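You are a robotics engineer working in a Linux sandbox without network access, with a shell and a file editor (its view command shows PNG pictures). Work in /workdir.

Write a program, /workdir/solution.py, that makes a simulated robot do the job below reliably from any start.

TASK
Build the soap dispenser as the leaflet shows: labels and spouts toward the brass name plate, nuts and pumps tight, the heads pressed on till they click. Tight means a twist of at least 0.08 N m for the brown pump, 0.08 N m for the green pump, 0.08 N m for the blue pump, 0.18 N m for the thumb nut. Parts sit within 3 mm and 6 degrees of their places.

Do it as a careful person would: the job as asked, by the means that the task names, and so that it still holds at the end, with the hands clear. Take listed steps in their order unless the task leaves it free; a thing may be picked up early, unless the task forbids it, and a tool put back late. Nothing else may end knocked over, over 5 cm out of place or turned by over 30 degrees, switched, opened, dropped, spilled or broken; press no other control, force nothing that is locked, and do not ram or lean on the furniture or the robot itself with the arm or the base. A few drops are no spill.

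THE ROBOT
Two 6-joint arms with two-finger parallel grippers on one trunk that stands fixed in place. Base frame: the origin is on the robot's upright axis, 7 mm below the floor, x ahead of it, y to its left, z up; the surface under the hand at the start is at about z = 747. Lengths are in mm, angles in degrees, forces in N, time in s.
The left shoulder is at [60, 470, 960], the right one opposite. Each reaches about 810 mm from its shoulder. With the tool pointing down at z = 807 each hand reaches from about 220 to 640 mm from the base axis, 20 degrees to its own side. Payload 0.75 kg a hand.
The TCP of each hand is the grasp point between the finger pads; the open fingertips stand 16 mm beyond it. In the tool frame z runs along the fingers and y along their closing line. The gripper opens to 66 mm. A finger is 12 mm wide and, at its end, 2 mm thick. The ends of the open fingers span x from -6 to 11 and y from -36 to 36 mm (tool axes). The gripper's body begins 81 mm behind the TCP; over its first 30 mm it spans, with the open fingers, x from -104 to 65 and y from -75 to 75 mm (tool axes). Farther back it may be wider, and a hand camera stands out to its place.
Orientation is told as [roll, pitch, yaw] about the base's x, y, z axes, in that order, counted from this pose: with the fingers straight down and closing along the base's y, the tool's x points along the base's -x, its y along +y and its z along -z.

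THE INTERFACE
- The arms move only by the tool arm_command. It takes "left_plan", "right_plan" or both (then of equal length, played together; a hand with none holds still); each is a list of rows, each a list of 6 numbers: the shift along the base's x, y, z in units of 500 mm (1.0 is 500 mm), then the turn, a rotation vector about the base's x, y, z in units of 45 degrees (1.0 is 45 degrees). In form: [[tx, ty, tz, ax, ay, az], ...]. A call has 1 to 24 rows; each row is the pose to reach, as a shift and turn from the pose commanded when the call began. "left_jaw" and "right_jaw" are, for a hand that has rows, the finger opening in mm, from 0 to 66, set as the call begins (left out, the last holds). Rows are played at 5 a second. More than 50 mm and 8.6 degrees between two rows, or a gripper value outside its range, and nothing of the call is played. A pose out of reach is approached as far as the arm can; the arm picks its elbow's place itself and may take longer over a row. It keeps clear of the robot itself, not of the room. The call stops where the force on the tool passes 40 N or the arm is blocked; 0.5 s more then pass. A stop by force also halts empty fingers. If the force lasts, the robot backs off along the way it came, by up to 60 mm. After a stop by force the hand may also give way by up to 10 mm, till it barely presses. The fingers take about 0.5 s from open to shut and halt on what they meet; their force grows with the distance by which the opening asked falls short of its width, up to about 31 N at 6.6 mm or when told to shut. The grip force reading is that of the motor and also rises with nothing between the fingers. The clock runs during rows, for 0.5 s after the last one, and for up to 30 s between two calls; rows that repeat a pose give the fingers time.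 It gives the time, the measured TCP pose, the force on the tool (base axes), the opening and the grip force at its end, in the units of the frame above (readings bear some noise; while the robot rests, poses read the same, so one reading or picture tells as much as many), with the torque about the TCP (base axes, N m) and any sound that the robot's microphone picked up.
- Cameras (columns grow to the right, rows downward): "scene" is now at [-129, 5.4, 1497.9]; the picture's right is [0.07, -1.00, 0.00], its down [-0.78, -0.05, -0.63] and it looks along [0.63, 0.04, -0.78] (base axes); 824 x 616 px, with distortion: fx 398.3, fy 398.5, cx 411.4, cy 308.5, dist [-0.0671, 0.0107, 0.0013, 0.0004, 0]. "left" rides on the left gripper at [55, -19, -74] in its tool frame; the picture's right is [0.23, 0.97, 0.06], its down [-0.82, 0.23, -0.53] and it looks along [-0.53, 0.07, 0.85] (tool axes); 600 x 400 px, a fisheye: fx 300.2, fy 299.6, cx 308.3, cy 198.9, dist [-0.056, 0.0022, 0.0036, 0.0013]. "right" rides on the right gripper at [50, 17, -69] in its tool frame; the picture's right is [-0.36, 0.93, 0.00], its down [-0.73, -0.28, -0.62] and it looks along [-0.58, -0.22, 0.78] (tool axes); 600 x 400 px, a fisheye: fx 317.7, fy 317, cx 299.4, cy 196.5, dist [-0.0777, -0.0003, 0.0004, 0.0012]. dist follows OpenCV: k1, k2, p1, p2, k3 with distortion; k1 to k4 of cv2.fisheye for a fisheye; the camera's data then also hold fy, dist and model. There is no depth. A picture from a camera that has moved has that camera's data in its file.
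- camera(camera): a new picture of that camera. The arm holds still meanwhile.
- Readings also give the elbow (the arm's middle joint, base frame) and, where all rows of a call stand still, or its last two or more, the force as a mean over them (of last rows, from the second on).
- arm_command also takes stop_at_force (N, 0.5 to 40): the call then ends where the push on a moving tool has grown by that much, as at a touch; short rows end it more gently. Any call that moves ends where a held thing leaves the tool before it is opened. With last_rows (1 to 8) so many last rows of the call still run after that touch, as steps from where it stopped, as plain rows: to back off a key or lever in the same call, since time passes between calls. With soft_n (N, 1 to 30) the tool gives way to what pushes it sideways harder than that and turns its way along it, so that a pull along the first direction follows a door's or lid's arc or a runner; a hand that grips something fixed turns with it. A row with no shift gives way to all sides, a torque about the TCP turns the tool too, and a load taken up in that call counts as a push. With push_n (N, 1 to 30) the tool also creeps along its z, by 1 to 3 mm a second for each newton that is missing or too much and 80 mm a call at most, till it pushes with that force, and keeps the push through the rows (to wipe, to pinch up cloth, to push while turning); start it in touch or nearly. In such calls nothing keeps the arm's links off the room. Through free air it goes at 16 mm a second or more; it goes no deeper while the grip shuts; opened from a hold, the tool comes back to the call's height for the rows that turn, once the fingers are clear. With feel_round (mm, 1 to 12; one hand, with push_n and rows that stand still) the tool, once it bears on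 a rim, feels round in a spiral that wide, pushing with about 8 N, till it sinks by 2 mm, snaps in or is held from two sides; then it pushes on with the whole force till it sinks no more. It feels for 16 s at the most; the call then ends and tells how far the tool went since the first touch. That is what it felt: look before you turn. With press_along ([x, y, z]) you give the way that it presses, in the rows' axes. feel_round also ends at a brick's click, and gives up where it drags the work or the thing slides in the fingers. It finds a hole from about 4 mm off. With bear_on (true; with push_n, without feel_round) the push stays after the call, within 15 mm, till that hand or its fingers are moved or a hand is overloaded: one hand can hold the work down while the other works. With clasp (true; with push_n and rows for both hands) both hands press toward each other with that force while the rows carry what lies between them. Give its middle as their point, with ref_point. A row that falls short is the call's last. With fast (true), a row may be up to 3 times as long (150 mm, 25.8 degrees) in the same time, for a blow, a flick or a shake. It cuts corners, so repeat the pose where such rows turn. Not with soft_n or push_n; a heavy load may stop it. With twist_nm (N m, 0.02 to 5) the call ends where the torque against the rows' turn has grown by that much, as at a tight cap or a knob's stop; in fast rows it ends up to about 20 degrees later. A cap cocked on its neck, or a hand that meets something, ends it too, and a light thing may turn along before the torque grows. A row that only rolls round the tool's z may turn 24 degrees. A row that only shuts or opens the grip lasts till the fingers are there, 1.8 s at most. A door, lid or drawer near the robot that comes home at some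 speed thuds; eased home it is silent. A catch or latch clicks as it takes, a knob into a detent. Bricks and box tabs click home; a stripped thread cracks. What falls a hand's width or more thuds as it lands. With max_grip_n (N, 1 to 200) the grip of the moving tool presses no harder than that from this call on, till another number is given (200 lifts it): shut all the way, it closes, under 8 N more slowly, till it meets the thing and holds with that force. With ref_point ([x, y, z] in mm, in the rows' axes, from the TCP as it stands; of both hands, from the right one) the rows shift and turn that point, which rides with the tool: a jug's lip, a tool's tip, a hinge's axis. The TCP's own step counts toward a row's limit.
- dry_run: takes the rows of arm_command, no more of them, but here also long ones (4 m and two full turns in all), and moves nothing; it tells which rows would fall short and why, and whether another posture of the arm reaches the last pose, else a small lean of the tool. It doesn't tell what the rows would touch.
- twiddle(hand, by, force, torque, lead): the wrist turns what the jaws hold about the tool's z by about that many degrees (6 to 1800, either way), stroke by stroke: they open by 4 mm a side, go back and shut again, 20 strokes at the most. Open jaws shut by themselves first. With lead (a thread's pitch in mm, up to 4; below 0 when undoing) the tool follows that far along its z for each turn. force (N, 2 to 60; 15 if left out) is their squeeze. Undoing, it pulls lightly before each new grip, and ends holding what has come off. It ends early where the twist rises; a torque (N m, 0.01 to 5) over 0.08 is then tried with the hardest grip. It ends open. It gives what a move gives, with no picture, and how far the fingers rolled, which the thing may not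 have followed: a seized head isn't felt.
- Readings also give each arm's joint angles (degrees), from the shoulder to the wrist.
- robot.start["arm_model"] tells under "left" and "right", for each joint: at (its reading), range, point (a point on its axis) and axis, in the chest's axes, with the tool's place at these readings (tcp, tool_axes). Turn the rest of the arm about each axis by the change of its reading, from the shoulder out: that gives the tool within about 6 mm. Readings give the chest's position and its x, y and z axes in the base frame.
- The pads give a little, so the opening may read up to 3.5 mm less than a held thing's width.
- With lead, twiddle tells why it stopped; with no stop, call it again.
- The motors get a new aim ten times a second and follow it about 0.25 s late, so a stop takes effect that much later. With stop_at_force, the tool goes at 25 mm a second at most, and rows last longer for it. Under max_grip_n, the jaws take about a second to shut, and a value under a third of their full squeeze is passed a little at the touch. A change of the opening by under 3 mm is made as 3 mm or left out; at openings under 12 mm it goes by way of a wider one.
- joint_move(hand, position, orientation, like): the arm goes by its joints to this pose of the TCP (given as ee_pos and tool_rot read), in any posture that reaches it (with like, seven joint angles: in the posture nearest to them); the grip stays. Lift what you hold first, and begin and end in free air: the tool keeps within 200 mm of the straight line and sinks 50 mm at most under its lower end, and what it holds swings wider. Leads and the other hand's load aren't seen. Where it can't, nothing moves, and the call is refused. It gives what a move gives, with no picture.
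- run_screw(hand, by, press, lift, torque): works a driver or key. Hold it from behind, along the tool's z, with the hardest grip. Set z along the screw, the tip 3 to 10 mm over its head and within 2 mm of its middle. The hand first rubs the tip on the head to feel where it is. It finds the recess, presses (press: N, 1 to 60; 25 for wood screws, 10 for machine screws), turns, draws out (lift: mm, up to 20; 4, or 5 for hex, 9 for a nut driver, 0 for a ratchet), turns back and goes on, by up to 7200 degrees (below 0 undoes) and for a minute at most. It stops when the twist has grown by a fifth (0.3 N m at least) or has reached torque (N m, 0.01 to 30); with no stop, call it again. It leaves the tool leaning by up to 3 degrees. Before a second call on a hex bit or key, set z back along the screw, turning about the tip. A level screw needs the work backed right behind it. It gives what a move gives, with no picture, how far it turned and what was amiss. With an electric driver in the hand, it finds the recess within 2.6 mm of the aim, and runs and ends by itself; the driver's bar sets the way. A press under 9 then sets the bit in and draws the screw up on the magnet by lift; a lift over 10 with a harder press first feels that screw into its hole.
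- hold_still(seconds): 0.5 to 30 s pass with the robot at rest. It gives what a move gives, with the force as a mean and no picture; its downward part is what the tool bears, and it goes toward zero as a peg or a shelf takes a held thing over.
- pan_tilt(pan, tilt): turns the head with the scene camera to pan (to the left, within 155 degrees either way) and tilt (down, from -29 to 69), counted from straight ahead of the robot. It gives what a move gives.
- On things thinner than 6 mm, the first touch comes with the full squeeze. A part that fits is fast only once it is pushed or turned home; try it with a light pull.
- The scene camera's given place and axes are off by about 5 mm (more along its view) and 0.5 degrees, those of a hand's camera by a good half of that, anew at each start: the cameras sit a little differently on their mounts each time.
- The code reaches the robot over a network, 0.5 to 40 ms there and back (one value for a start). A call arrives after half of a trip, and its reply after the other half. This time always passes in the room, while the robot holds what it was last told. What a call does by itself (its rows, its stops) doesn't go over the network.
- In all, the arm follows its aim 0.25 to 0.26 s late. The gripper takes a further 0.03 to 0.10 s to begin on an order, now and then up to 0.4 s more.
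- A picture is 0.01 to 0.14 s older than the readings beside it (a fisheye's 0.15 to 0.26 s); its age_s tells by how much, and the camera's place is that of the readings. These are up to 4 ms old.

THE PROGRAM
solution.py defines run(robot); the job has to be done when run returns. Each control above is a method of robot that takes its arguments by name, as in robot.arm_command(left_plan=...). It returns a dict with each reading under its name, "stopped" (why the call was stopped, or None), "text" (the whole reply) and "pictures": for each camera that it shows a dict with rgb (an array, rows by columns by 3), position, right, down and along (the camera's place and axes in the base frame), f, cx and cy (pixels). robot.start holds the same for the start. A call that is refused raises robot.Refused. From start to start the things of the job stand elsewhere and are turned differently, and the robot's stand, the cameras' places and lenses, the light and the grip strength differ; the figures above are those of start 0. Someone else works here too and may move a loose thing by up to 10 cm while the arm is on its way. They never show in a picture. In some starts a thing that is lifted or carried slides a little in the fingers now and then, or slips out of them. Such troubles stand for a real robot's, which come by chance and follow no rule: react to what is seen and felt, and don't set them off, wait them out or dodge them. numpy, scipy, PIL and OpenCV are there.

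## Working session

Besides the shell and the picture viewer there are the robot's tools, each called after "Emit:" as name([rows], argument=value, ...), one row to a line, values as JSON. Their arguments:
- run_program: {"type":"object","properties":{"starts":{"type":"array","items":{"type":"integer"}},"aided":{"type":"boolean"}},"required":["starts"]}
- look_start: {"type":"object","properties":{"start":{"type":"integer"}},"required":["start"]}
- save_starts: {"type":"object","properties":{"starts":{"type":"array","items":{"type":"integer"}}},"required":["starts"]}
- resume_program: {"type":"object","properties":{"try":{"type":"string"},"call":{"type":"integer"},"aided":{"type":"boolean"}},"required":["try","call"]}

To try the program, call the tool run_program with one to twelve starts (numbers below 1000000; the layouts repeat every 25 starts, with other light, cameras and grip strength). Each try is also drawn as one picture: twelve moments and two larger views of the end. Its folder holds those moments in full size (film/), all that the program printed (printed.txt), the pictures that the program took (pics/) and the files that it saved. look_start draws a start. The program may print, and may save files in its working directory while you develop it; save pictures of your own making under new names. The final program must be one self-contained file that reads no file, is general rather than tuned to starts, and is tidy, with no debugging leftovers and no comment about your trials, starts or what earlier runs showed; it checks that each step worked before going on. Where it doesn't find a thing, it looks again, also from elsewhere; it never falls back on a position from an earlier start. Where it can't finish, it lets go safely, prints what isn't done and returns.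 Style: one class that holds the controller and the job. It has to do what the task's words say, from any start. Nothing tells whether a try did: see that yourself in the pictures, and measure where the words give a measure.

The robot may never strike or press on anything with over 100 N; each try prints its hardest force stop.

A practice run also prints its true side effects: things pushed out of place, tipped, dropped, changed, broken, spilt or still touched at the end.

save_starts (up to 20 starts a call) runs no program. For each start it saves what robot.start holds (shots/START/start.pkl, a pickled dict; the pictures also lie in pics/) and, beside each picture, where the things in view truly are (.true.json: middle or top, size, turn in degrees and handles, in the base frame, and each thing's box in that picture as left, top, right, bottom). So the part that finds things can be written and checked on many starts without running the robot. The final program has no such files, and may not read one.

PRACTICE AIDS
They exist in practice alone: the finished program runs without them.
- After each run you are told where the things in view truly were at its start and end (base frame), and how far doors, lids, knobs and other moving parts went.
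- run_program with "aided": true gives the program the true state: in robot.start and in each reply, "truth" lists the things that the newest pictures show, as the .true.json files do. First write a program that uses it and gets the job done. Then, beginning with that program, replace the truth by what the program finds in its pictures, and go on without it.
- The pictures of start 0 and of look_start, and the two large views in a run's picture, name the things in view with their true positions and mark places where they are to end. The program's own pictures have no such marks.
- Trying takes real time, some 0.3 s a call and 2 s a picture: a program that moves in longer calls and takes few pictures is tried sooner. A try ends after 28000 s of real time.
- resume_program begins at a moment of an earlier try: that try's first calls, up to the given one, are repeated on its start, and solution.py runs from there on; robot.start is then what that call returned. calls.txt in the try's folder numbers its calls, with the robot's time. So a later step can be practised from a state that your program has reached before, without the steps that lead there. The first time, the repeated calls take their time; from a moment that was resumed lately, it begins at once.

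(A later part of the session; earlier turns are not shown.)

Emit:
run_program(starts=[235,236,237,238,239,240,241,242,243,244])

```text
start 235: the program ran to its end; ended at 1479 s after 946 calls; force stops 0; side effects: none; picture: runs/061_start235/film.png
truly, at the start (base frame, mm): dispenser base middle [439.0, -3.0, 798.0], turned -114.0 degrees; brown bottle middle [325.0, 539.0, 798.0], turned 49.0 degrees; green bottle middle [428.0, 308.0, 798.0], turned -149.0 degrees; blue bottle middle [527.0, 260.0, 798.0], turned -101.0 degrees; lock bar middle [237.0, 299.0, 754.0], turned -79.0 degrees; brown pump middle [603.0, 152.0, 753.0], turned -128.0 degrees; brown pump head middle [468.0, -281.0, 747.0], turned -4.0 degrees; green pump middle [457.0, -175.0, 753.0], turned 39.0 degrees; green pump head middle [423.0, -373.0, 747.0], turned 156.0 degrees; blue pump middle [356.0, -284.0, 753.0], turned 80.0 degrees; blue pump head middle [577.0, 5.0, 747.0], turned -160.0 degrees; thumb nut middle [568.0, -114.0, 745.0], turned -45.0 degrees; thumb nut middle [310.0, -127.0, 745.0], turned -13.0 degrees; pump stand middle [605.0, -283.0, 792.0], turned -105.0 degrees; bar rest middle [238.0, 304.0, 744.0], turned -73.0 degrees
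truly, at the end (base frame, mm): dispenser base middle [372.0, 47.0, 798.0], turned -112.0 degrees; brown bottle middle [395.0, 104.0, 810.0], turned -113.0 degrees; green bottle middle [372.0, 47.0, 810.0], turned -113.0 degrees; blue bottle middle [348.0, -11.0, 810.0], turned -114.0 degrees; lock bar middle [371.0, 47.0, 847.0], turned -112.0 degrees; brown pump middle [395.0, 104.0, 826.0], turned 34.0 degrees; brown pump head middle [384.0, 109.0, 893.0], turned -113.0 degrees; green pump middle [372.0, 47.0, 826.0], turned 151.0 degrees; green pump head middle [361.0, 52.0, 893.0], turned -111.0 degrees; blue pump middle [348.0, -11.0, 826.0], turned -23.0 degrees; blue pump head middle [338.0, -6.0, 893.0], turned -113.0 degrees; thumb nut middle [415.0, 155.0, 858.0], turned -75.0 degrees; thumb nut middle [328.0, -61.0, 858.0], turned -177.0 degrees; bar rest middle [238.0, 304.0, 744.0], turned -73.0 degrees
Trouble: the brown head isn't where it was
Trouble: the brown head isn't where it was
Trouble: the blue head isn't where it was
The dispenser is built.

start 236: the program ran to its end; ended at 1480 s after 960 calls; force stops 0; side effects: none; picture: runs/061_start236/film.png
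truly, at the start (base frame, mm): dispenser base middle [427.0, -187.0, 807.0], turned -95.0 degrees; brown bottle middle [558.0, -97.0, 807.0], turned -100.0 degrees; green bottle middle [537.0, 150.0, 807.0], turned 27.0 degrees; blue bottle middle [555.0, 42.0, 807.0], turned 0.0 degrees; lock bar middle [394.0, 188.0, 763.0], turned -104.0 degrees; brown pump middle [497.0, -606.0, 762.0], turned -115.0 degrees; brown pump head middle [225.0, -386.0, 756.0], turned 114.0 degrees; green pump middle [539.0, -512.0, 762.0], turned -92.0 degrees; green pump head middle [220.0, -510.0, 756.0], turned -143.0 degrees; blue pump middle [328.0, -438.0, 762.0], turned 64.0 degrees; blue pump head middle [572.0, -183.0, 756.0], turned -107.0 degrees; thumb nut middle [325.0, -87.0, 754.0], turned 41.0 degrees; thumb nut middle [350.0, -130.0, 754.0], turned 104.0 degrees; pump stand middle [420.0, -507.0, 801.0], turned -106.0 degrees; bar rest middle [397.0, 192.0, 753.0], turned -124.0 degrees
truly, at the end (base frame, mm): dispenser base middle [336.0, -144.0, 807.0], turned -95.0 degrees; brown bottle middle [342.0, -82.0, 819.0], turned -97.0 degrees; green bottle middle [336.0, -144.0, 819.0], turned -96.0 degrees; blue bottle middle [331.0, -206.0, 819.0], turned -96.0 degrees; lock bar middle [337.0, -144.0, 857.0], turned 85.0 degrees; brown pump middle [342.0, -82.0, 836.0], turned 0.0 degrees; brown pump head middle [330.0, -81.0, 903.0], turned -95.0 degrees; green pump middle [336.0, -144.0, 836.0], turned -59.0 degrees; green pump head middle [324.0, -143.0, 903.0], turned -95.0 degrees; blue pump middle [331.0, -206.0, 836.0], turned 5.0 degrees; blue pump head middle [319.0, -205.0, 903.0], turned -95.0 degrees; thumb nut middle [327.0, -259.0, 868.0],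 turned 145.0 degrees; thumb nut middle [346.0, -28.0, 868.0], turned 122.0 degrees; pump stand middle [420.0, -507.0, 801.0], turned -106.0 degrees
The dispenser is built.

start 237: the program ran to its end; ended at 1772 s after 1130 calls; force stops 0; side effects: none; picture: runs/061_start237/film.png
truly, at the start (base frame, mm): dispenser base middle [523.0, 13.0, 800.0], turned -139.0 degrees; brown bottle middle [454.0, 315.0, 801.0], turned 131.0 degrees; green bottle middle [477.0, 214.0, 801.0], turned 100.0 degrees; blue bottle middle [529.0, 496.0, 801.0], turned 164.0 degrees; lock bar middle [334.0, 279.0, 757.0], turned -108.0 degrees; brown pump middle [470.0, -361.0, 756.0], turned -136.0 degrees; brown pump head middle [645.0, -198.0, 750.0], turned -145.0 degrees; green pump middle [291.0, -77.0, 756.0], turned -127.0 degrees; blue pump head middle [405.0, 136.0, 750.0], turned -117.0 degrees; thumb nut middle [363.0, -469.0, 748.0], turned -169.0 degrees; thumb nut middle [346.0, -82.0, 748.0], turned 87.0 degrees; bar rest middle [336.0, 282.0, 747.0], turned -95.0 degrees; pump stand middle [526.0, -302.0, 795.0], turned -103.0 degrees
truly, at the end (base frame, mm): dispenser base middle [430.0, 115.0, 800.0], turned -144.0 degrees; brown bottle middle [480.0, 152.0, 813.0], turned -145.0 degrees; green bottle middle [430.0, 115.0, 813.0], turned -145.0 degrees; blue bottle middle [380.0, 78.0, 813.0], turned -145.0 degrees; lock bar middle [430.0, 115.0, 850.0], turned -144.0 degrees; brown pump middle [480.0, 152.0, 829.0], turned -41.0 degrees; brown pump head middle [473.0, 161.0, 896.0], turned -145.0 degrees; green pump middle [430.0, 115.0, 829.0], turned 70.0 degrees; green pump head middle [423.0, 124.0, 896.0], turned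 -143.0 degrees; blue pump middle [380.0, 78.0, 829.0], turned -154.0 degrees; blue pump head middle [373.0, 88.0, 896.0], turned -144.0 degrees; thumb nut middle [523.0, 184.0, 861.0], turned 141.0 degrees; thumb nut middle [336.0, 46.0, 861.0], turned -114.0 degrees; bar rest middle [336.0, 282.0, 747.0], turned -95.0 degrees; pump stand middle [519.0, -303.0, 795.0], turned -103.0 degrees
The dispenser is built.

start 238: the program ran to its end; ended at 1877 s after 1181 calls; force stops 0; side effects: none; picture: runs/061_start238/film.png
truly, at the start (base frame, mm): dispenser base middle [460.0, 57.0, 810.0], turned 10.0 degrees; brown bottle middle [525.0, 184.0, 811.0], turned 177.0 degrees; green bottle middle [420.0, 382.0, 811.0], turned -120.0 degrees; blue bottle middle [523.0, 277.0, 811.0], turned -96.0 degrees; lock bar middle [289.0, 245.0, 767.0], turned -80.0 degrees; brown pump middle [729.0, -207.0, 766.0], turned 6.0 degrees; brown pump head middle [535.0, -379.0, 760.0], turned 127.0 degrees; green pump middle [692.0, -380.0, 766.0], turned 129.0 degrees; green pump head middle [308.0, -105.0, 760.0], turned -125.0 degrees; blue pump middle [578.0, -296.0, 766.0], turned -20.0 degrees; blue pump head middle [416.0, -254.0, 760.0], turned 89.0 degrees; thumb nut middle [333.0, -368.0, 758.0], turned 175.0 degrees; thumb nut middle [406.0, -113.0, 758.0], turned -115.0 degrees; bar rest middle [292.0, 246.0, 757.0], turned -91.0 degrees; pump stand middle [658.0, -225.0, 805.0], turned -51.0 degrees; leaflet middle [758.0, 167.0, 882.0], turned -71.0 degrees
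truly, at the end (base frame, mm): dispenser base middle [368.0, 73.0, 810.0], turned 37.0 degrees; brown bottle middle [319.0, 35.0, 823.0], turned 35.0 degrees; green bottle middle [368.0, 72.0, 823.0], turned 36.0 degrees; blue bottle middle [418.0, 110.0, 823.0], turned 36.0 degrees; lock bar middle [369.0, 74.0, 860.0], turned -143.0 degrees; brown pump middle [319.0, 35.0, 839.0], turned -85.0 degrees; brown pump head middle [326.0, 26.0, 906.0], turned 39.0 degrees; green pump middle [368.0, 72.0, 839.0], turned -49.0 degrees; green pump head middle [375.0, 63.0, 906.0], turned 37.0 degrees; blue pump middle [418.0, 110.0, 839.0], turned -86.0 degrees; blue pump head middle [425.0, 101.0, 906.0], turned 37.0 degrees; thumb nut middle [276.0, 3.0, 871.0], turned 170.0 degrees; thumb nut middle [461.0, 142.0, 871.0], turned 112.0 degrees; bar rest middle [292.0, 246.0, 757.0], turned -91.0 degrees
Trouble: the left arm was stopped: stopped in row 5 (left hand): the held thing left the tool; the commanded pose is now the measured one
Trouble: the second nut isn't where it was
Trouble: the left hand has come down on something
Trouble: the left hand can't reach its goal
The dispenser is built.

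start 239: the program ran to its end; ended at 1604 s after 994 calls; force stops 0; side effects: none; picture: runs/061_start239/film.png
truly, at the start (base frame, mm): dispenser base middle [500.0, 146.0, 800.0], turned -95.0 degrees; brown bottle middle [523.0, 345.0, 800.0], turned 85.0 degrees; green bottle middle [600.0, 183.0, 800.0], turned -126.0 degrees; blue bottle middle [595.0, 376.0, 800.0], turned 79.0 degrees; lock bar middle [325.0, 423.0, 756.0], turned 106.0 degrees; brown pump middle [500.0, -78.0, 755.0], turned -112.0 degrees; brown pump head middle [345.0, -110.0, 749.0], turned 55.0 degrees; green pump middle [647.0, 69.0, 755.0], turned -66.0 degrees; green pump head middle [301.0, 88.0, 749.0], turned 77.0 degrees; blue pump middle [403.0, 1.0, 755.0], turned -46.0 degrees; blue pump head middle [438.0, -98.0, 749.0], turned -176.0 degrees; thumb nut middle [273.0, -38.0, 747.0], turned -133.0 degrees; thumb nut middle [302.0, -195.0, 747.0], turned -38.0 degrees; bar rest middle [324.0, 421.0, 746.0], turned -100.0 degrees; pump stand middle [528.0, -178.0, 794.0], turned -94.0 degrees; leaflet middle [765.0, 133.0, 871.0], turned -82.0 degrees
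truly, at the end (base frame, mm): dispenser base middle [461.0, 163.0, 800.0], turned -116.0 degrees; brown bottle middle [488.0, 218.0, 812.0], turned -118.0 degrees; green bottle middle [461.0, 162.0, 812.0], turned -118.0 degrees; blue bottle middle [434.0, 107.0, 812.0], turned -117.0 degrees; lock bar middle [462.0, 162.0, 849.0], turned 64.0 degrees; brown pump middle [488.0, 218.0, 828.0], turned 26.0 degrees; brown pump head middle [477.0, 223.0, 895.0], turned -115.0 degrees; green pump middle [461.0, 162.0, 828.0], turned -120.0 degrees; green pump head middle [450.0, 167.0, 895.0], turned -115.0 degrees; blue pump middle [434.0, 107.0, 828.0], turned -155.0 degrees; blue pump head middle [423.0, 112.0, 895.0], turned -115.0 degrees; thumb nut middle [511.0, 267.0, 860.0], turned -97.0 degrees; thumb nut middle [410.0, 58.0, 860.0], turned 175.0 degrees; bar rest middle [324.0, 421.0, 746.0], turned -100.0 degrees
The dispenser is built.

start 240: the program ran to its end; ended at 4393 s after 2595 calls; force stops 1, the hardest at 40 N; side effects: none; picture: runs/061_start240/film.png
truly, at the start (base frame, mm): dispenser base middle [521.0, -6.0, 801.0], turned 39.0 degrees; brown bottle middle [509.0, 308.0, 801.0], turned 26.0 degrees; green bottle middle [558.0, 166.0, 801.0], turned -127.0 degrees; blue bottle middle [624.0, 336.0, 801.0], turned -12.0 degrees; lock bar middle [331.0, 279.0, 757.0], turned -41.0 degrees; brown pump middle [609.0, -171.0, 756.0], turned -33.0 degrees; brown pump head middle [463.0, -314.0, 750.0], turned 38.0 degrees; green pump middle [406.0, -449.0, 756.0], turned -105.0 degrees; green pump head middle [377.0, -200.0, 750.0], turned 152.0 degrees; blue pump middle [648.0, -439.0, 755.0], turned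 -79.0 degrees; blue pump head middle [367.0, -350.0, 750.0], turned 72.0 degrees; thumb nut middle [585.0, -471.0, 748.0], turned -152.0 degrees; thumb nut middle [305.0, 84.0, 748.0], turned 147.0 degrees; bar rest middle [334.0, 274.0, 747.0], turned -60.0 degrees; pump stand middle [611.0, -294.0, 795.0], turned -70.0 degrees
truly, at the end (base frame, mm): dispenser base middle [323.0, 85.0, 801.0], turned 91.0 degrees; brown bottle middle [325.0, 23.0, 813.0], turned 90.0 degrees; green bottle middle [323.0, 85.0, 813.0], turned 90.0 degrees; blue bottle middle [321.0, 148.0, 813.0], turned 91.0 degrees; lock bar middle [323.0, 86.0, 850.0], turned -89.0 degrees; brown pump middle [325.0, 23.0, 829.0], turned -8.0 degrees; brown pump head middle [336.0, 23.0, 896.0], turned 93.0 degrees; green pump middle [323.0, 85.0, 829.0], turned -44.0 degrees; green pump head middle [335.0, 86.0, 896.0], turned 93.0 degrees; blue pump middle [321.0, 148.0, 829.0], turned -100.0 degrees; blue pump head middle [333.0, 148.0, 897.0], turned 91.0 degrees; thumb nut middle [321.0, 201.0, 861.0], turned -43.0 degrees; thumb nut middle [326.0, -31.0, 861.0], turned 132.0 degrees; bar rest middle [290.0, 318.0, 747.0], turned -67.0 degrees
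Trouble: the left arm was stopped: stopped in row 5 (left hand): the held thing left the tool; the commanded pose is now the measured one
Trouble: the left hand has come down on something
Trouble: the brown bottle has slid in the fingers
Trouble: the left hand has come down on something
Trouble: the grip missed the green pump
Trouble: the grip missed the green pump
Trouble: the grip missed the green pump
Trouble: the left arm was stopped: stopped in row 5 (left hand): the force on the tool passed its limit at 40 N (the readings are from after the stop); the commanded pose is now the measured one
Trouble: the grip missed the green pump
Trouble: the grip missed the green pump
Trouble: the green pump can't be moved
Trouble: the green pump can't be moved
Trouble: the green pump can't be moved
Trouble: the grip missed the blue pump
Trouble: the grip missed the blue pump
Trouble: the right arm was stopped: None
Trouble: the grip missed the blue pump
Trouble: the grip missed the blue pump
Trouble: the grip missed the blue pump
Trouble: the grip missed the blue pump
Trouble: the grip missed the blue pump
Trouble: the left arm was stopped: None
Trouble: the left arm was stopped: None
Trouble: the left hand can't reach its goal
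Trouble: no grip brings the green pump to its place
Trouble: the right arm was stopped: None
The dispenser is built.

start 241: the program ran to its end; ended at 1664 s after 1067 calls; force stops 0; side effects: none; picture: runs/061_start241/film.png
truly, at the start (base frame, mm): dispenser base middle [446.0, 85.0, 806.0], turned -172.0 degrees; brown bottle middle [771.0, 318.0, 806.0], turned 67.0 degrees; green bottle middle [569.0, 339.0, 806.0], turned 128.0 degrees; blue bottle middle [687.0, 230.0, 806.0], turned -17.0 degrees; lock bar middle [454.0, 380.0, 762.0], turned 117.0 degrees; brown pump middle [553.0, -80.0, 761.0], turned 33.0 degrees; brown pump head middle [361.0, -187.0, 755.0], turned 153.0 degrees; green pump middle [536.0, -165.0, 761.0], turned 82.0 degrees; green pump head middle [355.0, -85.0, 755.0], turned -39.0 degrees; blue pump middle [369.0, -321.0, 761.0], turned -162.0 degrees; blue pump head middle [260.0, -154.0, 755.0], turned -44.0 degrees; thumb nut middle [387.0, 187.0, 753.0], turned 24.0 degrees; thumb nut middle [308.0, -35.0, 753.0], turned -16.0 degrees; pump stand middle [495.0, -243.0, 800.0], turned -97.0 degrees; bar rest middle [453.0, 382.0, 752.0], turned -81.0 degrees
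truly, at the end (base frame, mm): dispenser base middle [389.0, 105.0, 806.0], turned -159.0 degrees; brown bottle middle [447.0, 127.0, 818.0], turned -161.0 degrees; green bottle middle [389.0, 105.0, 818.0], turned -161.0 degrees; blue bottle middle [331.0, 83.0, 818.0], turned -160.0 degrees; lock bar middle [389.0, 105.0, 856.0], turned -159.0 degrees; brown pump middle [447.0, 127.0, 835.0], turned 157.0 degrees; brown pump head middle [442.0, 138.0, 901.0], turned -159.0 degrees; green pump middle [389.0, 105.0, 835.0], turned -126.0 degrees; green pump head middle [384.0, 116.0, 901.0], turned -158.0 degrees; blue pump middle [331.0, 83.0, 835.0], turned -33.0 degrees; blue pump head middle [327.0, 94.0, 901.0], turned -159.0 degrees; thumb nut middle [497.0, 147.0, 867.0], turned 39.0 degrees; thumb nut middle [281.0, 64.0, 867.0], turned -46.0 degrees; bar rest middle [453.0, 382.0, 752.0], turned -81.0 degrees
Trouble: the green pump isn't where it was
Trouble: the brown bottle isn't where it was
The dispenser is built.

start 242: the program ran to its end; ended at 1596 s after 1003 calls; force stops 0; side effects: none; picture: runs/061_start242/film.png
truly, at the start (base frame, mm): dispenser base middle [380.0, -64.0, 800.0], turned -95.0 degrees; brown bottle middle [300.0, 396.0, 800.0], turned 17.0 degrees; green bottle middle [379.0, 119.0, 800.0], turned 50.0 degrees; blue bottle middle [395.0, 282.0, 800.0], turned -97.0 degrees; lock bar middle [263.0, 206.0, 756.0], turned -93.0 degrees; brown pump middle [286.0, -55.0, 755.0], turned -143.0 degrees; brown pump head middle [265.0, 18.0, 749.0], turned -175.0 degrees; green pump middle [310.0, -314.0, 755.0], turned -73.0 degrees; green pump head middle [472.0, -493.0, 749.0], turned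 56.0 degrees; blue pump middle [497.0, -169.0, 755.0], turned 78.0 degrees; blue pump head middle [272.0, -189.0, 749.0], turned -154.0 degrees; thumb nut middle [205.0, -163.0, 747.0], turned 162.0 degrees; thumb nut middle [301.0, -395.0, 747.0], turned 6.0 degrees; bar rest middle [265.0, 205.0, 746.0], turned -81.0 degrees; pump stand middle [503.0, -335.0, 794.0], turned -77.0 degrees
truly, at the end (base frame, mm): dispenser base middle [347.0, -74.0, 800.0], turned -77.0 degrees; brown bottle middle [334.0, -14.0, 812.0], turned 11.0 degrees; green bottle middle [347.0, -74.0, 812.0], turned -79.0 degrees; blue bottle middle [361.0, -135.0, 812.0], turned -79.0 degrees; lock bar middle [347.0, -75.0, 850.0], turned -77.0 degrees; brown pump middle [334.0, -14.0, 829.0], turned -114.0 degrees; brown pump head middle [322.0, -17.0, 895.0], turned -77.0 degrees; green pump middle [347.0, -74.0, 829.0], turned -157.0 degrees; green pump head middle [336.0, -77.0, 895.0], turned -77.0 degrees; blue pump middle [361.0, -135.0, 829.0], turned -136.0 degrees; blue pump head middle [349.0, -138.0, 895.0], turned -76.0 degrees; thumb nut middle [322.0, 39.0, 861.0], turned 15.0 degrees; thumb nut middle [373.0, -188.0, 861.0], turned 33.0 degrees; pump stand middle [503.0, -335.0, 794.0], turned -77.0 degrees; bar rest middle [265.0, 205.0, 746.0], turned -81.0 degrees
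Trouble: the brown bottle has slid in the fingers
Trouble: the right arm was stopped: None
The dispenser is built.

start 243: the program ran to its end; ended at 1671 s after 1110 calls; force stops 0; side effects: none; picture: runs/061_start243/film.png
truly, at the start (base frame, mm): dispenser base middle [425.0, 1.0, 802.0], turned -101.0 degrees; brown bottle middle [307.0, -72.0, 803.0], turned 134.0 degrees; green bottle middle [449.0, 209.0, 803.0], turned -89.0 degrees; blue bottle middle [520.0, 191.0, 803.0], turned 147.0 degrees; lock bar middle [320.0, 217.0, 759.0], turned -105.0 degrees; brown pump middle [290.0, -457.0, 758.0], turned 52.0 degrees; brown pump head middle [320.0, -139.0, 752.0], turned 114.0 degrees; green pump middle [440.0, -565.0, 758.0], turned -142.0 degrees; green pump head middle [241.0, -51.0, 752.0], turned 172.0 degrees; blue pump middle [525.0, -376.0, 758.0], turned 36.0 degrees; blue pump head middle [378.0, -474.0, 752.0], turned -142.0 degrees; thumb nut middle [299.0, -295.0, 750.0], turned -8.0 degrees; thumb nut middle [616.0, -444.0, 750.0], turned 13.0 degrees; pump stand middle [487.0, -385.0, 797.0], turned -92.0 degrees; bar rest middle [320.0, 217.0, 749.0], turned -96.0 degrees
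truly, at the end (base frame, mm): dispenser base middle [362.0, -84.0, 802.0], turned -72.0 degrees; brown bottle middle [343.0, -25.0, 815.0], turned -74.0 degrees; green bottle middle [362.0, -84.0, 815.0], turned -74.0 degrees; blue bottle middle [381.0, -143.0, 815.0], turned -74.0 degrees; lock bar middle [361.0, -84.0, 852.0], turned 108.0 degrees; brown pump middle [343.0, -25.0, 831.0], turned -142.0 degrees; brown pump head middle [332.0, -29.0, 898.0], turned -71.0 degrees; green pump middle [362.0, -84.0, 831.0], turned 34.0 degrees; green pump head middle [351.0, -88.0, 898.0], turned -71.0 degrees; blue pump middle [381.0, -143.0, 831.0], turned -131.0 degrees; blue pump head middle [370.0, -147.0, 898.0], turned -71.0 degrees; thumb nut middle [398.0, -194.0, 863.0], turned 14.0 degrees; thumb nut middle [326.0, 27.0, 863.0], turned -173.0 degrees; pump stand middle [487.0, -384.0, 797.0], turned -92.0 degrees; bar rest middle [320.0, 217.0, 749.0], turned -96.0 degrees
Trouble: the lock bar won't go in
The dispenser is built.

start 244: the program ran to its end; ended at 2292 s after 1393 calls; force stops 1, the hardest at 40 N; side effects: none; picture: runs/061_start244/film.png
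truly, at the start (base frame, mm): dispenser base middle [448.0, -1.0, 795.0], turned -13.0 degrees; brown bottle middle [331.0, 215.0, 795.0], turned 179.0 degrees; green bottle middle [395.0, 99.0, 795.0], turned 96.0 degrees; blue bottle middle [624.0, 392.0, 795.0], turned -64.0 degrees; lock bar middle [446.0, 333.0, 751.0], turned 90.0 degrees; brown pump middle [597.0, -376.0, 750.0], turned 16.0 degrees; brown pump head middle [287.0, -383.0, 744.0], turned 41.0 degrees; green pump middle [495.0, -301.0, 750.0], turned -179.0 degrees; green pump head middle [613.0, 67.0, 744.0], turned -69.0 degrees; blue pump middle [306.0, -214.0, 750.0], turned 76.0 degrees; blue pump head middle [462.0, 151.0, 744.0], turned -93.0 degrees; thumb nut middle [398.0, -235.0, 742.0], turned 106.0 degrees; thumb nut middle [355.0, -131.0, 742.0], turned 47.0 degrees; pump stand middle [539.0, -256.0, 789.0], turned -81.0 degrees; bar rest middle [441.0, 332.0, 741.0], turned -92.0 degrees
truly, at the end (base frame, mm): dispenser base middle [354.0, -57.0, 795.0], turned -35.0 degrees; brown bottle middle [303.0, -21.0, 807.0], turned -37.0 degrees; green bottle middle [354.0, -57.0, 807.0], turned -36.0 degrees; blue bottle middle [405.0, -92.0, 807.0], turned -36.0 degrees; lock bar middle [353.0, -56.0, 844.0], turned -35.0 degrees; brown pump middle [303.0, -21.0, 823.0], turned 148.0 degrees; brown pump head middle [296.0, -31.0, 890.0], turned -34.0 degrees; green pump middle [354.0, -57.0, 823.0], turned 30.0 degrees; green pump head middle [347.0, -67.0, 890.0], turned -35.0 degrees; blue pump middle [405.0, -92.0, 823.0], turned -105.0 degrees; blue pump head middle [398.0, -102.0, 890.0], turned -35.0 degrees; thumb nut middle [449.0, -123.0, 855.0], turned -137.0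 degrees; thumb nut middle [259.0, 9.0, 855.0], turned -119.0 degrees; bar rest middle [441.0, 332.0, 741.0], turned -92.0 degrees
Trouble: the left hand has come down on something
Trouble: the lock bar hangs on a post
Trouble: the lock bar hangs on a post
Trouble: the grip missed the lock bar
Trouble: the left arm was stopped: stopped in row 4 (left hand): the force on the tool passed its limit at 40 N (the readings are from after the stop); the commanded pose is now the measured one
Trouble: the brown head isn't where it was
The dispenser is built.
```

```bash
cd /workdir && ls runs/061_start242 runs/061_start242/film && cat runs/061_start242/printed.txt | head; ls runs/061_start242/pics | wc -l; sed -n 1,5p runs/061_start242/calls.txt | cut -c1-300; cat dev/util.py
```

```text
runs/061_start242:
calls.txt
film
film.png
pics
printed.txt
solution.py

runs/061_start242/film:
00_0s.png
01_57s.png
02_108s.png
03_170s.png
04_270s.png
05_425s.png
06_587s.png
07_811s.png
08_1009s.png
09_1245s.png
10_1456s.png
11_1596s.png
Trouble: the brown bottle has slid in the fingers
Trouble: the right arm was stopped: None
The dispenser is built.
548
1 1.2 s pan_tilt
2 3.9 s arm_command
3 6.5 s arm_command
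4 9.4 s arm_command
5 9.4 s camera
import sys; sys.path.insert(0,'/workdir')
from main import *
import pickle,json,os,glob,time
np.set_printoptions(precision=2,suppress=True,linewidth=200)
def rtool(o,h):
    T=shift(o[h+'_ee_pos']); T[:3,:3]=Rotation.from_euler('xyz',o[h+'_tool_rot'],degrees=True).as_matrix(); return T@DOWN
def kind_of(n):
    for k,v in [('base','base'),('bottle','bottle'),('lock','bar'),('nut','nut'),('head','head'),('stand','stand'),('pump','pump'),('rest','rest'),('leaflet','leaflet')]:
        if k in n: return v
def colour_of(n): return {'brown':BROWN,'green':GREEN,'blue':BLUE}.get(n.split()[0])
def true_pose(t,yaw=None):
    k=kind_of(t['name']); c=np.array(t['centre']); z=c[2]-t['size'][2]/2; yaw=t['yaw'] if yaw is None else yaw
    if k=='pump' and t['tilt']>45: return shift(c)@turn(Z,yaw)@turn(Y,90)@shift(Z*31)
    if k=='pump': return shift(c+Z*31)
    return shift([c[0],c[1],z])@turn(Z,yaw)@shift(Y*11.5*(k=='head'))
def shot_truth(i):
    out={}
    for c in ['scene','left','right']:
        for t in json.load(open(f'/workdir/shots/{i}/pics/000_{c}.true.json'))['things']:
            if kind_of(t['name']): out[(t['name'],tuple(t['centre']))]=t
    return list(out.values())
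def shape_of(t):
    k=kind_of(t['name']); c=colour_of(t['name'])
    return dict(base=make_base,bar=make_bar,stand=make_stand,nut=make_nut,bottle=lambda:make_bottle(c),pump=lambda:make_pump(c),head=lambda:make_head(c),leaflet=make_leaflet)[k]()
PAL=np.array([(150,190,210),(255,255,255),(255,0,255),(110,80,80),(0,0,0),(0,255,255),(0,140,255),(0,0,180),(0,180,0),(255,60,0)],np.uint8)
def paintmap(v):
    im=PAL[np.where(v.paints[TABLE]>0,0,v.paints.argmax(0))]; im[(v.paints[BROWN]>0)&(v.paints[WOOD]>0)]=(80,80,255); im[v.paints.max(0)<=0]=(128,128,128); return im
def overlay(d,v,S=1.5,gamma=.75):
    im=cv2.resize((255*(v.image[...,::-1]/255)**gamma).astype(np.uint8),None,fx=S,fy=S,interpolation=cv2.INTER_CUBIC)
    for t in d.known():
        P=d.pose(t); b=visible(v,t.shape,P,d.screens(v,t))
        if not len(b.edges): continue
        uv=trace(v,b.edges,P)[1]
        for p in uv: cv2.circle(im,tuple(((p+.5)*S*16-8).astype(int)),12,(0,0,255) if not t.trust else (0,255,255),-1,cv2.LINE_AA,4)
        cv2.putText(im,f'{t.fit:.2f}',tuple((uv.min(0)*S).astype(int)),0,.4,(255,0,255))
    return im
def compare(d,truth,shiftz=True):
    out=[]; E=[]
    for t in d.things:
        c=[u for u in truth if kind_of(u['name'])==t.kind and (t.kind=='nut' or colour_of(u['name']) in(None,t.paint))]
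        if not c: continue
        if not t.found: out.append(f'{t.name}:MISSING'); continue
        P=d.pose(t); c.sort(key=lambda u:length(np.array(u['centre'])-P[:3,3])); u=c[0]
        if t.kind=='pump': e=np.r_[carry(P,-31*Z)-u['centre'],0]
        elif t.kind=='leaflet': e=np.r_[carry(P,[0,96.5,132.5])-u['centre'],(heading(P[:3,0])-u['yaw']+180)%360-180]
        else:
            g=gap(P,true_pose(u)); m={'nut':1e-9,'bar':180,'stand':180}.get(t.kind,360); e=np.r_[g[:3],(g[5]+m/2)%m-m/2]
        E.append((t,e))
    med=np.median([e[:3] for t,e in E],0) if E else 0
    return out,med,[(t,e-np.r_[med,0]) for t,e in E]
def short(t):
    w=t.name.split(); return {'brown':'r','green':'g','blue':'b','first':'1','second':'2'}.get(w[0],'')+{'bottle':'B','pump':'P','head':'H','nut':'N','leaflet':'lf','base':'base','stand':'st','bar':'bar'}[w[-1]]+':'
def upgrade(d):
    new=Dispenser(Record(start=pickle.load(open('/workdir/shots/0/start.pkl','rb'))))
    for a,b in zip(d.frames+d.arms,new.frames+new.arms):
        for k,v in vars(b).items():
            if k not in vars(a) or k in('grips','shape','fitting','places','rests','twins'): setattr(a,k,v)
        if hasattr(a,'votes') and len(a.votes)!=len(a.twins): a.votes=b.votes
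    for k,v in vars(new).items(): vars(d).setdefault(k,v)
    if d.deck_contrast is None: d.deck_contrast=np.array([-0.059,0.189,-0.971])
    d.parts=d.bottles+[d.bar]+d.nuts+d.pumps+d.heads
    for b,p,h in zip(d.bottles,d.pumps,d.heads): p.support,h.support=b,p
    if d.home is None and d.ceiling==70:
        d.home=d.stand.pose; d.bar_rest=[placed(BAR_REST,d.bar.pose)]
        for t in d.things: t.trust=t.trust or .7
    if d.bar_rest and len(d.bar_rest[0])==1:
        s=d.bar_rest[0][0]; P=np.eye(4); P[:3,:3]=s[3:6,:3].T; P[:3,3]=P[:3,:3]@(-s[3:6,3]-(100,62,-5)); d.bar_rest=[placed(BAR_REST,P)]
    if len(d.fixtures)>3: d.fixtures,d.bar_rest=d.fixtures[:3],[d.fixtures[3:]]
def load(path):
    n,truth,state=pickle.load(open(path if path[0]=='/' else f'/workdir/runs/{path}','rb'))
    d=Dispenser.__new__(Dispenser); vars(d).update(state); upgrade(d)
    return d,truth
def topmap(d,path='/workdir/v/a.png',extra=(),S=.8):
    W,H=int(1500*S),int(900*S); im=np.full((H,W,3),255,np.uint8)
    px=lambda p:(int((750-p[1])*S),int((900-p[0])*S))
    for c,b in zip(d.cells,d.bare): cv2.circle(im,px(c),int(7*S),(200,235,245) if b>.3 else (200,200,200) if b<-.3 else (245,245,245),-1)
    for a in d.arms: cv2.circle(im,px(a.shoulder[:3,3]),int(555*S),(0,200,0)); cv2.circle(im,px(a.shoulder[:3,3]),8,(0,0,0),-1); cv2.circle(im,px(d.tool(a)[:3,3]),6,(0,0,255),2)
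    for t in d.known():
        P=d.pose(t); sk=t.shape.skin; pts=carry(P,sk[:,:3])
        for i in np.argsort(pts[:,2]): cv2.circle(im,px(pts[i]),2,[int(v) for v in PAL[int(sk[i,7])]*.9],-1)
        cv2.putText(im,short(t),px(P[:3,3]),0,.4,(0,0,0))
    for p in extra: cv2.circle(im,px(p),2,(0,0,255),-1)
    cv2.imwrite(path,im)
def picture(f):
    p=json.load(open(f[:-3]+'json')); p['rgb']=cv2.imread(f)[...,::-1].copy(); return p
class Replay:
    """serves the logged replies and pictures of a run"""
    def __init__(s,run):
        s.log=pickle.load(open(f'/workdir/runs/{run}/log.pkl','rb')); s.pics=sorted(f for f in glob.glob(f'/workdir/runs/{run}/pics/*.png') if '/000_' not in f)
        s.pics.sort(key=lambda f:int(os.path.basename(f).split('_')[0]))
        k=sum(l[1]=='camera' for l in s.log); s.pics=s.pics[-k:]
        n=int(run.split('start')[1]); f=f'/workdir/runs/{run}/start.pkl'
        s.start=pickle.load(open(f if os.path.exists(f) else f'/workdir/shots/{n}/start.pkl','rb')); s.i=s.j=0
    def __getattr__(s,name):
        def f(**k):
            n,nm,kk,o=s.log[s.i]; s.i+=1
            if nm=='camera': o=dict(o,pictures={kk['camera']:picture(s.pics[s.j])}); s.j+=1
            return o
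        return f
def replay(run,cls=Dispenser,d=None,upto=1e9):
    r=Replay(run)
    if d is None: d=cls(r)
    d.robot=r
    while r.i<len(r.log) and r.log[r.i][0]<=upto:
        n,nm,k,o=r.log[r.i]; r.n=n
        if nm=='camera': d.look({a.name:a for a in d.arms}.get(k['camera']))
        else: d.call(nm)
    return d
def looks(run):
    """{call: loader} for every look of a run"""
    f=open(f'/workdir/runs/{run}/looks.pkl','rb'); L=[]
    while f.peek(1): L.append(pickle.load(f))
    pics=sorted(glob.glob(f'/workdir/runs/{run}/pics/*.png'),key=lambda f:int(os.path.basename(f).split('_')[0]))[-len(L):]
    def get(l,p):
        v=make_view(picture(p)); v.pose=l[2]; appraise(v,l[5],l[6] if len(l)>6 else np.array([-0.059,0.189,-0.971])); v.things=l[3]; v.tools=l[4]; v.cam=l[1]
        v.solids={n:placed(shape_of(dict(name=n)).solids,P,.7) for n,P in l[3].items()}
        for i,(T,o) in enumerate(l[4]): v.solids[i]=placed(join(*[moved(b,shift(Y*s*o/2)) for s,b in FINGERS.items()]).solids,T,.7)
        v.screens=lambda name:np.concatenate([s for n,s in v.solids.items() if n!=name])
        return v
    return {l[0]:(lambda l=l,p=p:get(l,p)) for l,p in zip(L,pics)}
def surveyed(i):
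    d,truth=load(sorted(glob.glob(f'/workdir/runs/*_start{i}/survey.pkl'))[-1])
    for t in d.things: t.trust=.7
    for a in d.arms: vars(a).setdefault('stiction',np.ones(6))
    return d
```

View /workdir/runs/061_start242/film.png

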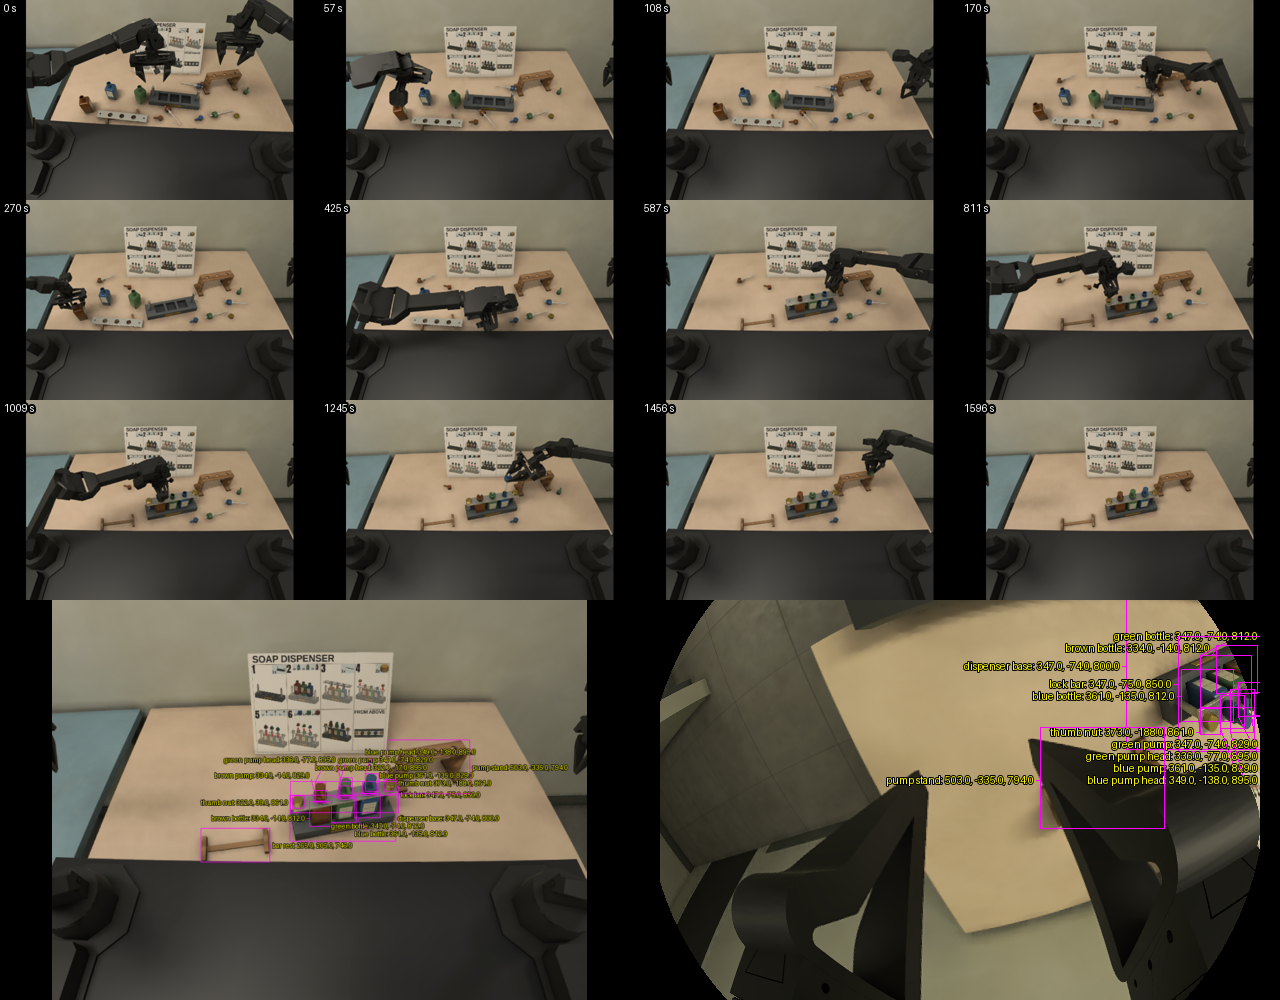

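```bash
cd /workdir && grep -n "votes\|def read_mark\|def vote\|twins" src/*.py | cut -c1-170; echo; grep -n "def read_mark" -A50 src/65_finding.py; sed -n 460,520p src/80_job.py
```

```text
src/30_vision.py:132:    votes = ((middle > before) & (middle >= after)) * (middle ** 2 / (middle ** 2 + 50)) ** 2
src/30_vision.py:133:    votes = votes * np.sqrt(middle / 20) * np.exp(-0.5 * (places / reach) ** 2)
src/30_vision.py:134:    total = votes.sum(-1)
src/30_vision.py:135:    return np.sum(votes * places, -1) / (total + 1e-9), total / (total + 0.15)
src/50_state.py:73:        twins = TWINS.get(kind, ROOM[None])
src/50_state.py:76:            rests=grounded(body, RESTS.get(kind, ROOM[None])), twins=twins,
src/50_state.py:77:            votes=np.zeros(len(twins)), mark=MARKS.get(kind), round=kind in ("nut", "pump"),
src/55_seeing.py:174:            thing.votes += [marking(view, thing, self.pose(thing) @ twin, self.screens(view, thing))
src/55_seeing.py:175:                            for twin in thing.twins]
src/55_seeing.py:176:            best = thing.votes.argmax()
src/55_seeing.py:177:            thing.pose, thing.votes = thing.pose @ thing.twins[best], np.roll(thing.votes, -best)
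src/55_seeing.py:222:            thing.votes[:] = 0
src/55_seeing.py:224:            thing.pose = max(thing.pose @ thing.twins, key=lambda pose: pose[:, 0] @ before[:, 0])
src/65_finding.py:94:    def read_mark(self, thing):
src/65_finding.py:98:            lead = thing.votes[0] - thing.votes[1:].max(initial=0 if attempt < 3 else -np.inf)
src/80_job.py:399:        thing.votes[:] = 0

94:    def read_mark(self, thing):
95-        """Finds a thing and its mark, and tells whether it is sure which way round it is."""
96-        for attempt in range(7):
97-            self.find(thing)
98-            lead = thing.votes[0] - thing.votes[1:].max(initial=0 if attempt < 3 else -np.inf)
99-            matters = thing.upset if thing.round else slant(thing.pose[:3, 2]) < 30
100-            if not (thing.mark and matters) or lead > (20 if thing.round else 300):
101-                return True
102-            self.examine(thing, [thing.mark] + [thing.paint] * thing.round)
103-        return False
                self.attempt(step)
        self.attempt(self.overview)
        missing = [part.name for part in self.parts if not part.done]
        print("Not done: " + ", ".join(missing) if missing else "The dispenser is built.")


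def run(robot):
    Dispenser(robot).build()
```

```bash
cd /workdir && awk '$2>225 && $2<345' runs/061_start242/calls.txt | tr '\n' ';' | cut -c1-3000; ls runs/061_start242/pics | grep png | sed -n 1,70p | tr '\n' ' '
```

```text
110 225.8 s arm_command;111 228.5 s arm_command;112 228.6 s camera;113 230.7 s arm_command;114 232.1 s arm_command;115 233.4 s arm_command;116 234.6 s arm_command;117 235.9 s arm_command;118 237.8 s arm_command;119 237.9 s camera;120 241.9 s arm_command;121 241.9 s camera;122 243.8 s arm_command;123 243.8 s camera;124 245.8 s arm_command;125 247.1 s arm_command;126 250.6 s arm_command;127 252.3 s arm_command;128 254.1 s arm_command;129 255.6 s arm_command;130 256.9 s arm_command;131 258.3 s arm_command;132 260.2 s arm_command;133 260.2 s camera;134 268.4 s arm_command;135 268.4 s camera;136 270.3 s arm_command;137 271.2 s arm_command;138 271.3 s camera;139 273.3 s arm_command;140 274.2 s arm_command;141 275.5 s arm_command;142 276.5 s arm_command;143 278.0 s arm_command;144 279.2 s arm_command;145 279.2 s camera;146 281.1 s arm_command;147 281.1 s camera;148 283.6 s arm_command;149 283.6 s camera;150 285.7 s arm_command;151 287.2 s arm_command;152 288.6 s arm_command;153 289.7 s arm_command;154 291.1 s arm_command;155 293.0 s arm_command;156 293.0 s camera;157 296.7 s arm_command;158 296.7 s camera;159 300.7 s arm_command;160 303.9 s arm_command;161 303.9 s camera;162 307.1 s arm_command;163 307.1 s camera;164 310.2 s arm_command;165 311.1 s arm_command;166 312.1 s arm_command;167 313.0 s arm_command;168 314.0 s arm_command;169 315.3 s arm_command;170 316.3 s arm_command;171 317.8 s arm_command;172 318.9 s arm_command;173 319.0 s camera;174 323.8 s arm_command;175 326.6 s arm_command;176 326.6 s camera;177 329.8 s arm_command;178 329.8 s camera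;179 332.0 s arm_command;180 332.0 s camera;181 334.2 s arm_command;182 334.2 s camera;183 336.5 s arm_command;184 336.5 s camera;185 338.6 s arm_command;186 338.7 s camera;187 340.7 s arm_command;188 340.7 s camera;189 342.9 s arm_command;190 342.9 s camera;
000_left.png 000_right.png 000_scene.png 006_scene.png 010_left.png 013_left.png 015_left.png 021_left.png 027_left.png 031_left.png 036_right.png 039_right.png 043_right.png 045_right.png 048_right.png 050_right.png 057_left.png 061_left.png 071_left.png 075_left.png 083_left.png 090_right.png 094_right.png 1011_right.png 1015_right.png 1018_right.png 1025_right.png 1028_right.png 102_right.png 1030_right.png 1032_right.png 1034_right.png 1039_right.png 1042_right.png 1044_right.png 1046_right.png 1048_right.png 1058_right.png 1061_right.png 1063_scene.png 1064_scene.png 107_right.png 115_right.png 121_left.png 123_left.png 134_left.png 138_left.png 145_left.png 148_left.png 150_left.png 161_left.png 163_left.png 167_left.png 174_left.png 176_left.png 178_left.png 186_left.png 188_left.png 192_left.png 194_left.png 204_left.png 208_left.png 210_left.png 212_left.png 214_left.png 216_left.png 218_left.png 220_left.png 223_left.png 227_left.png 
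```

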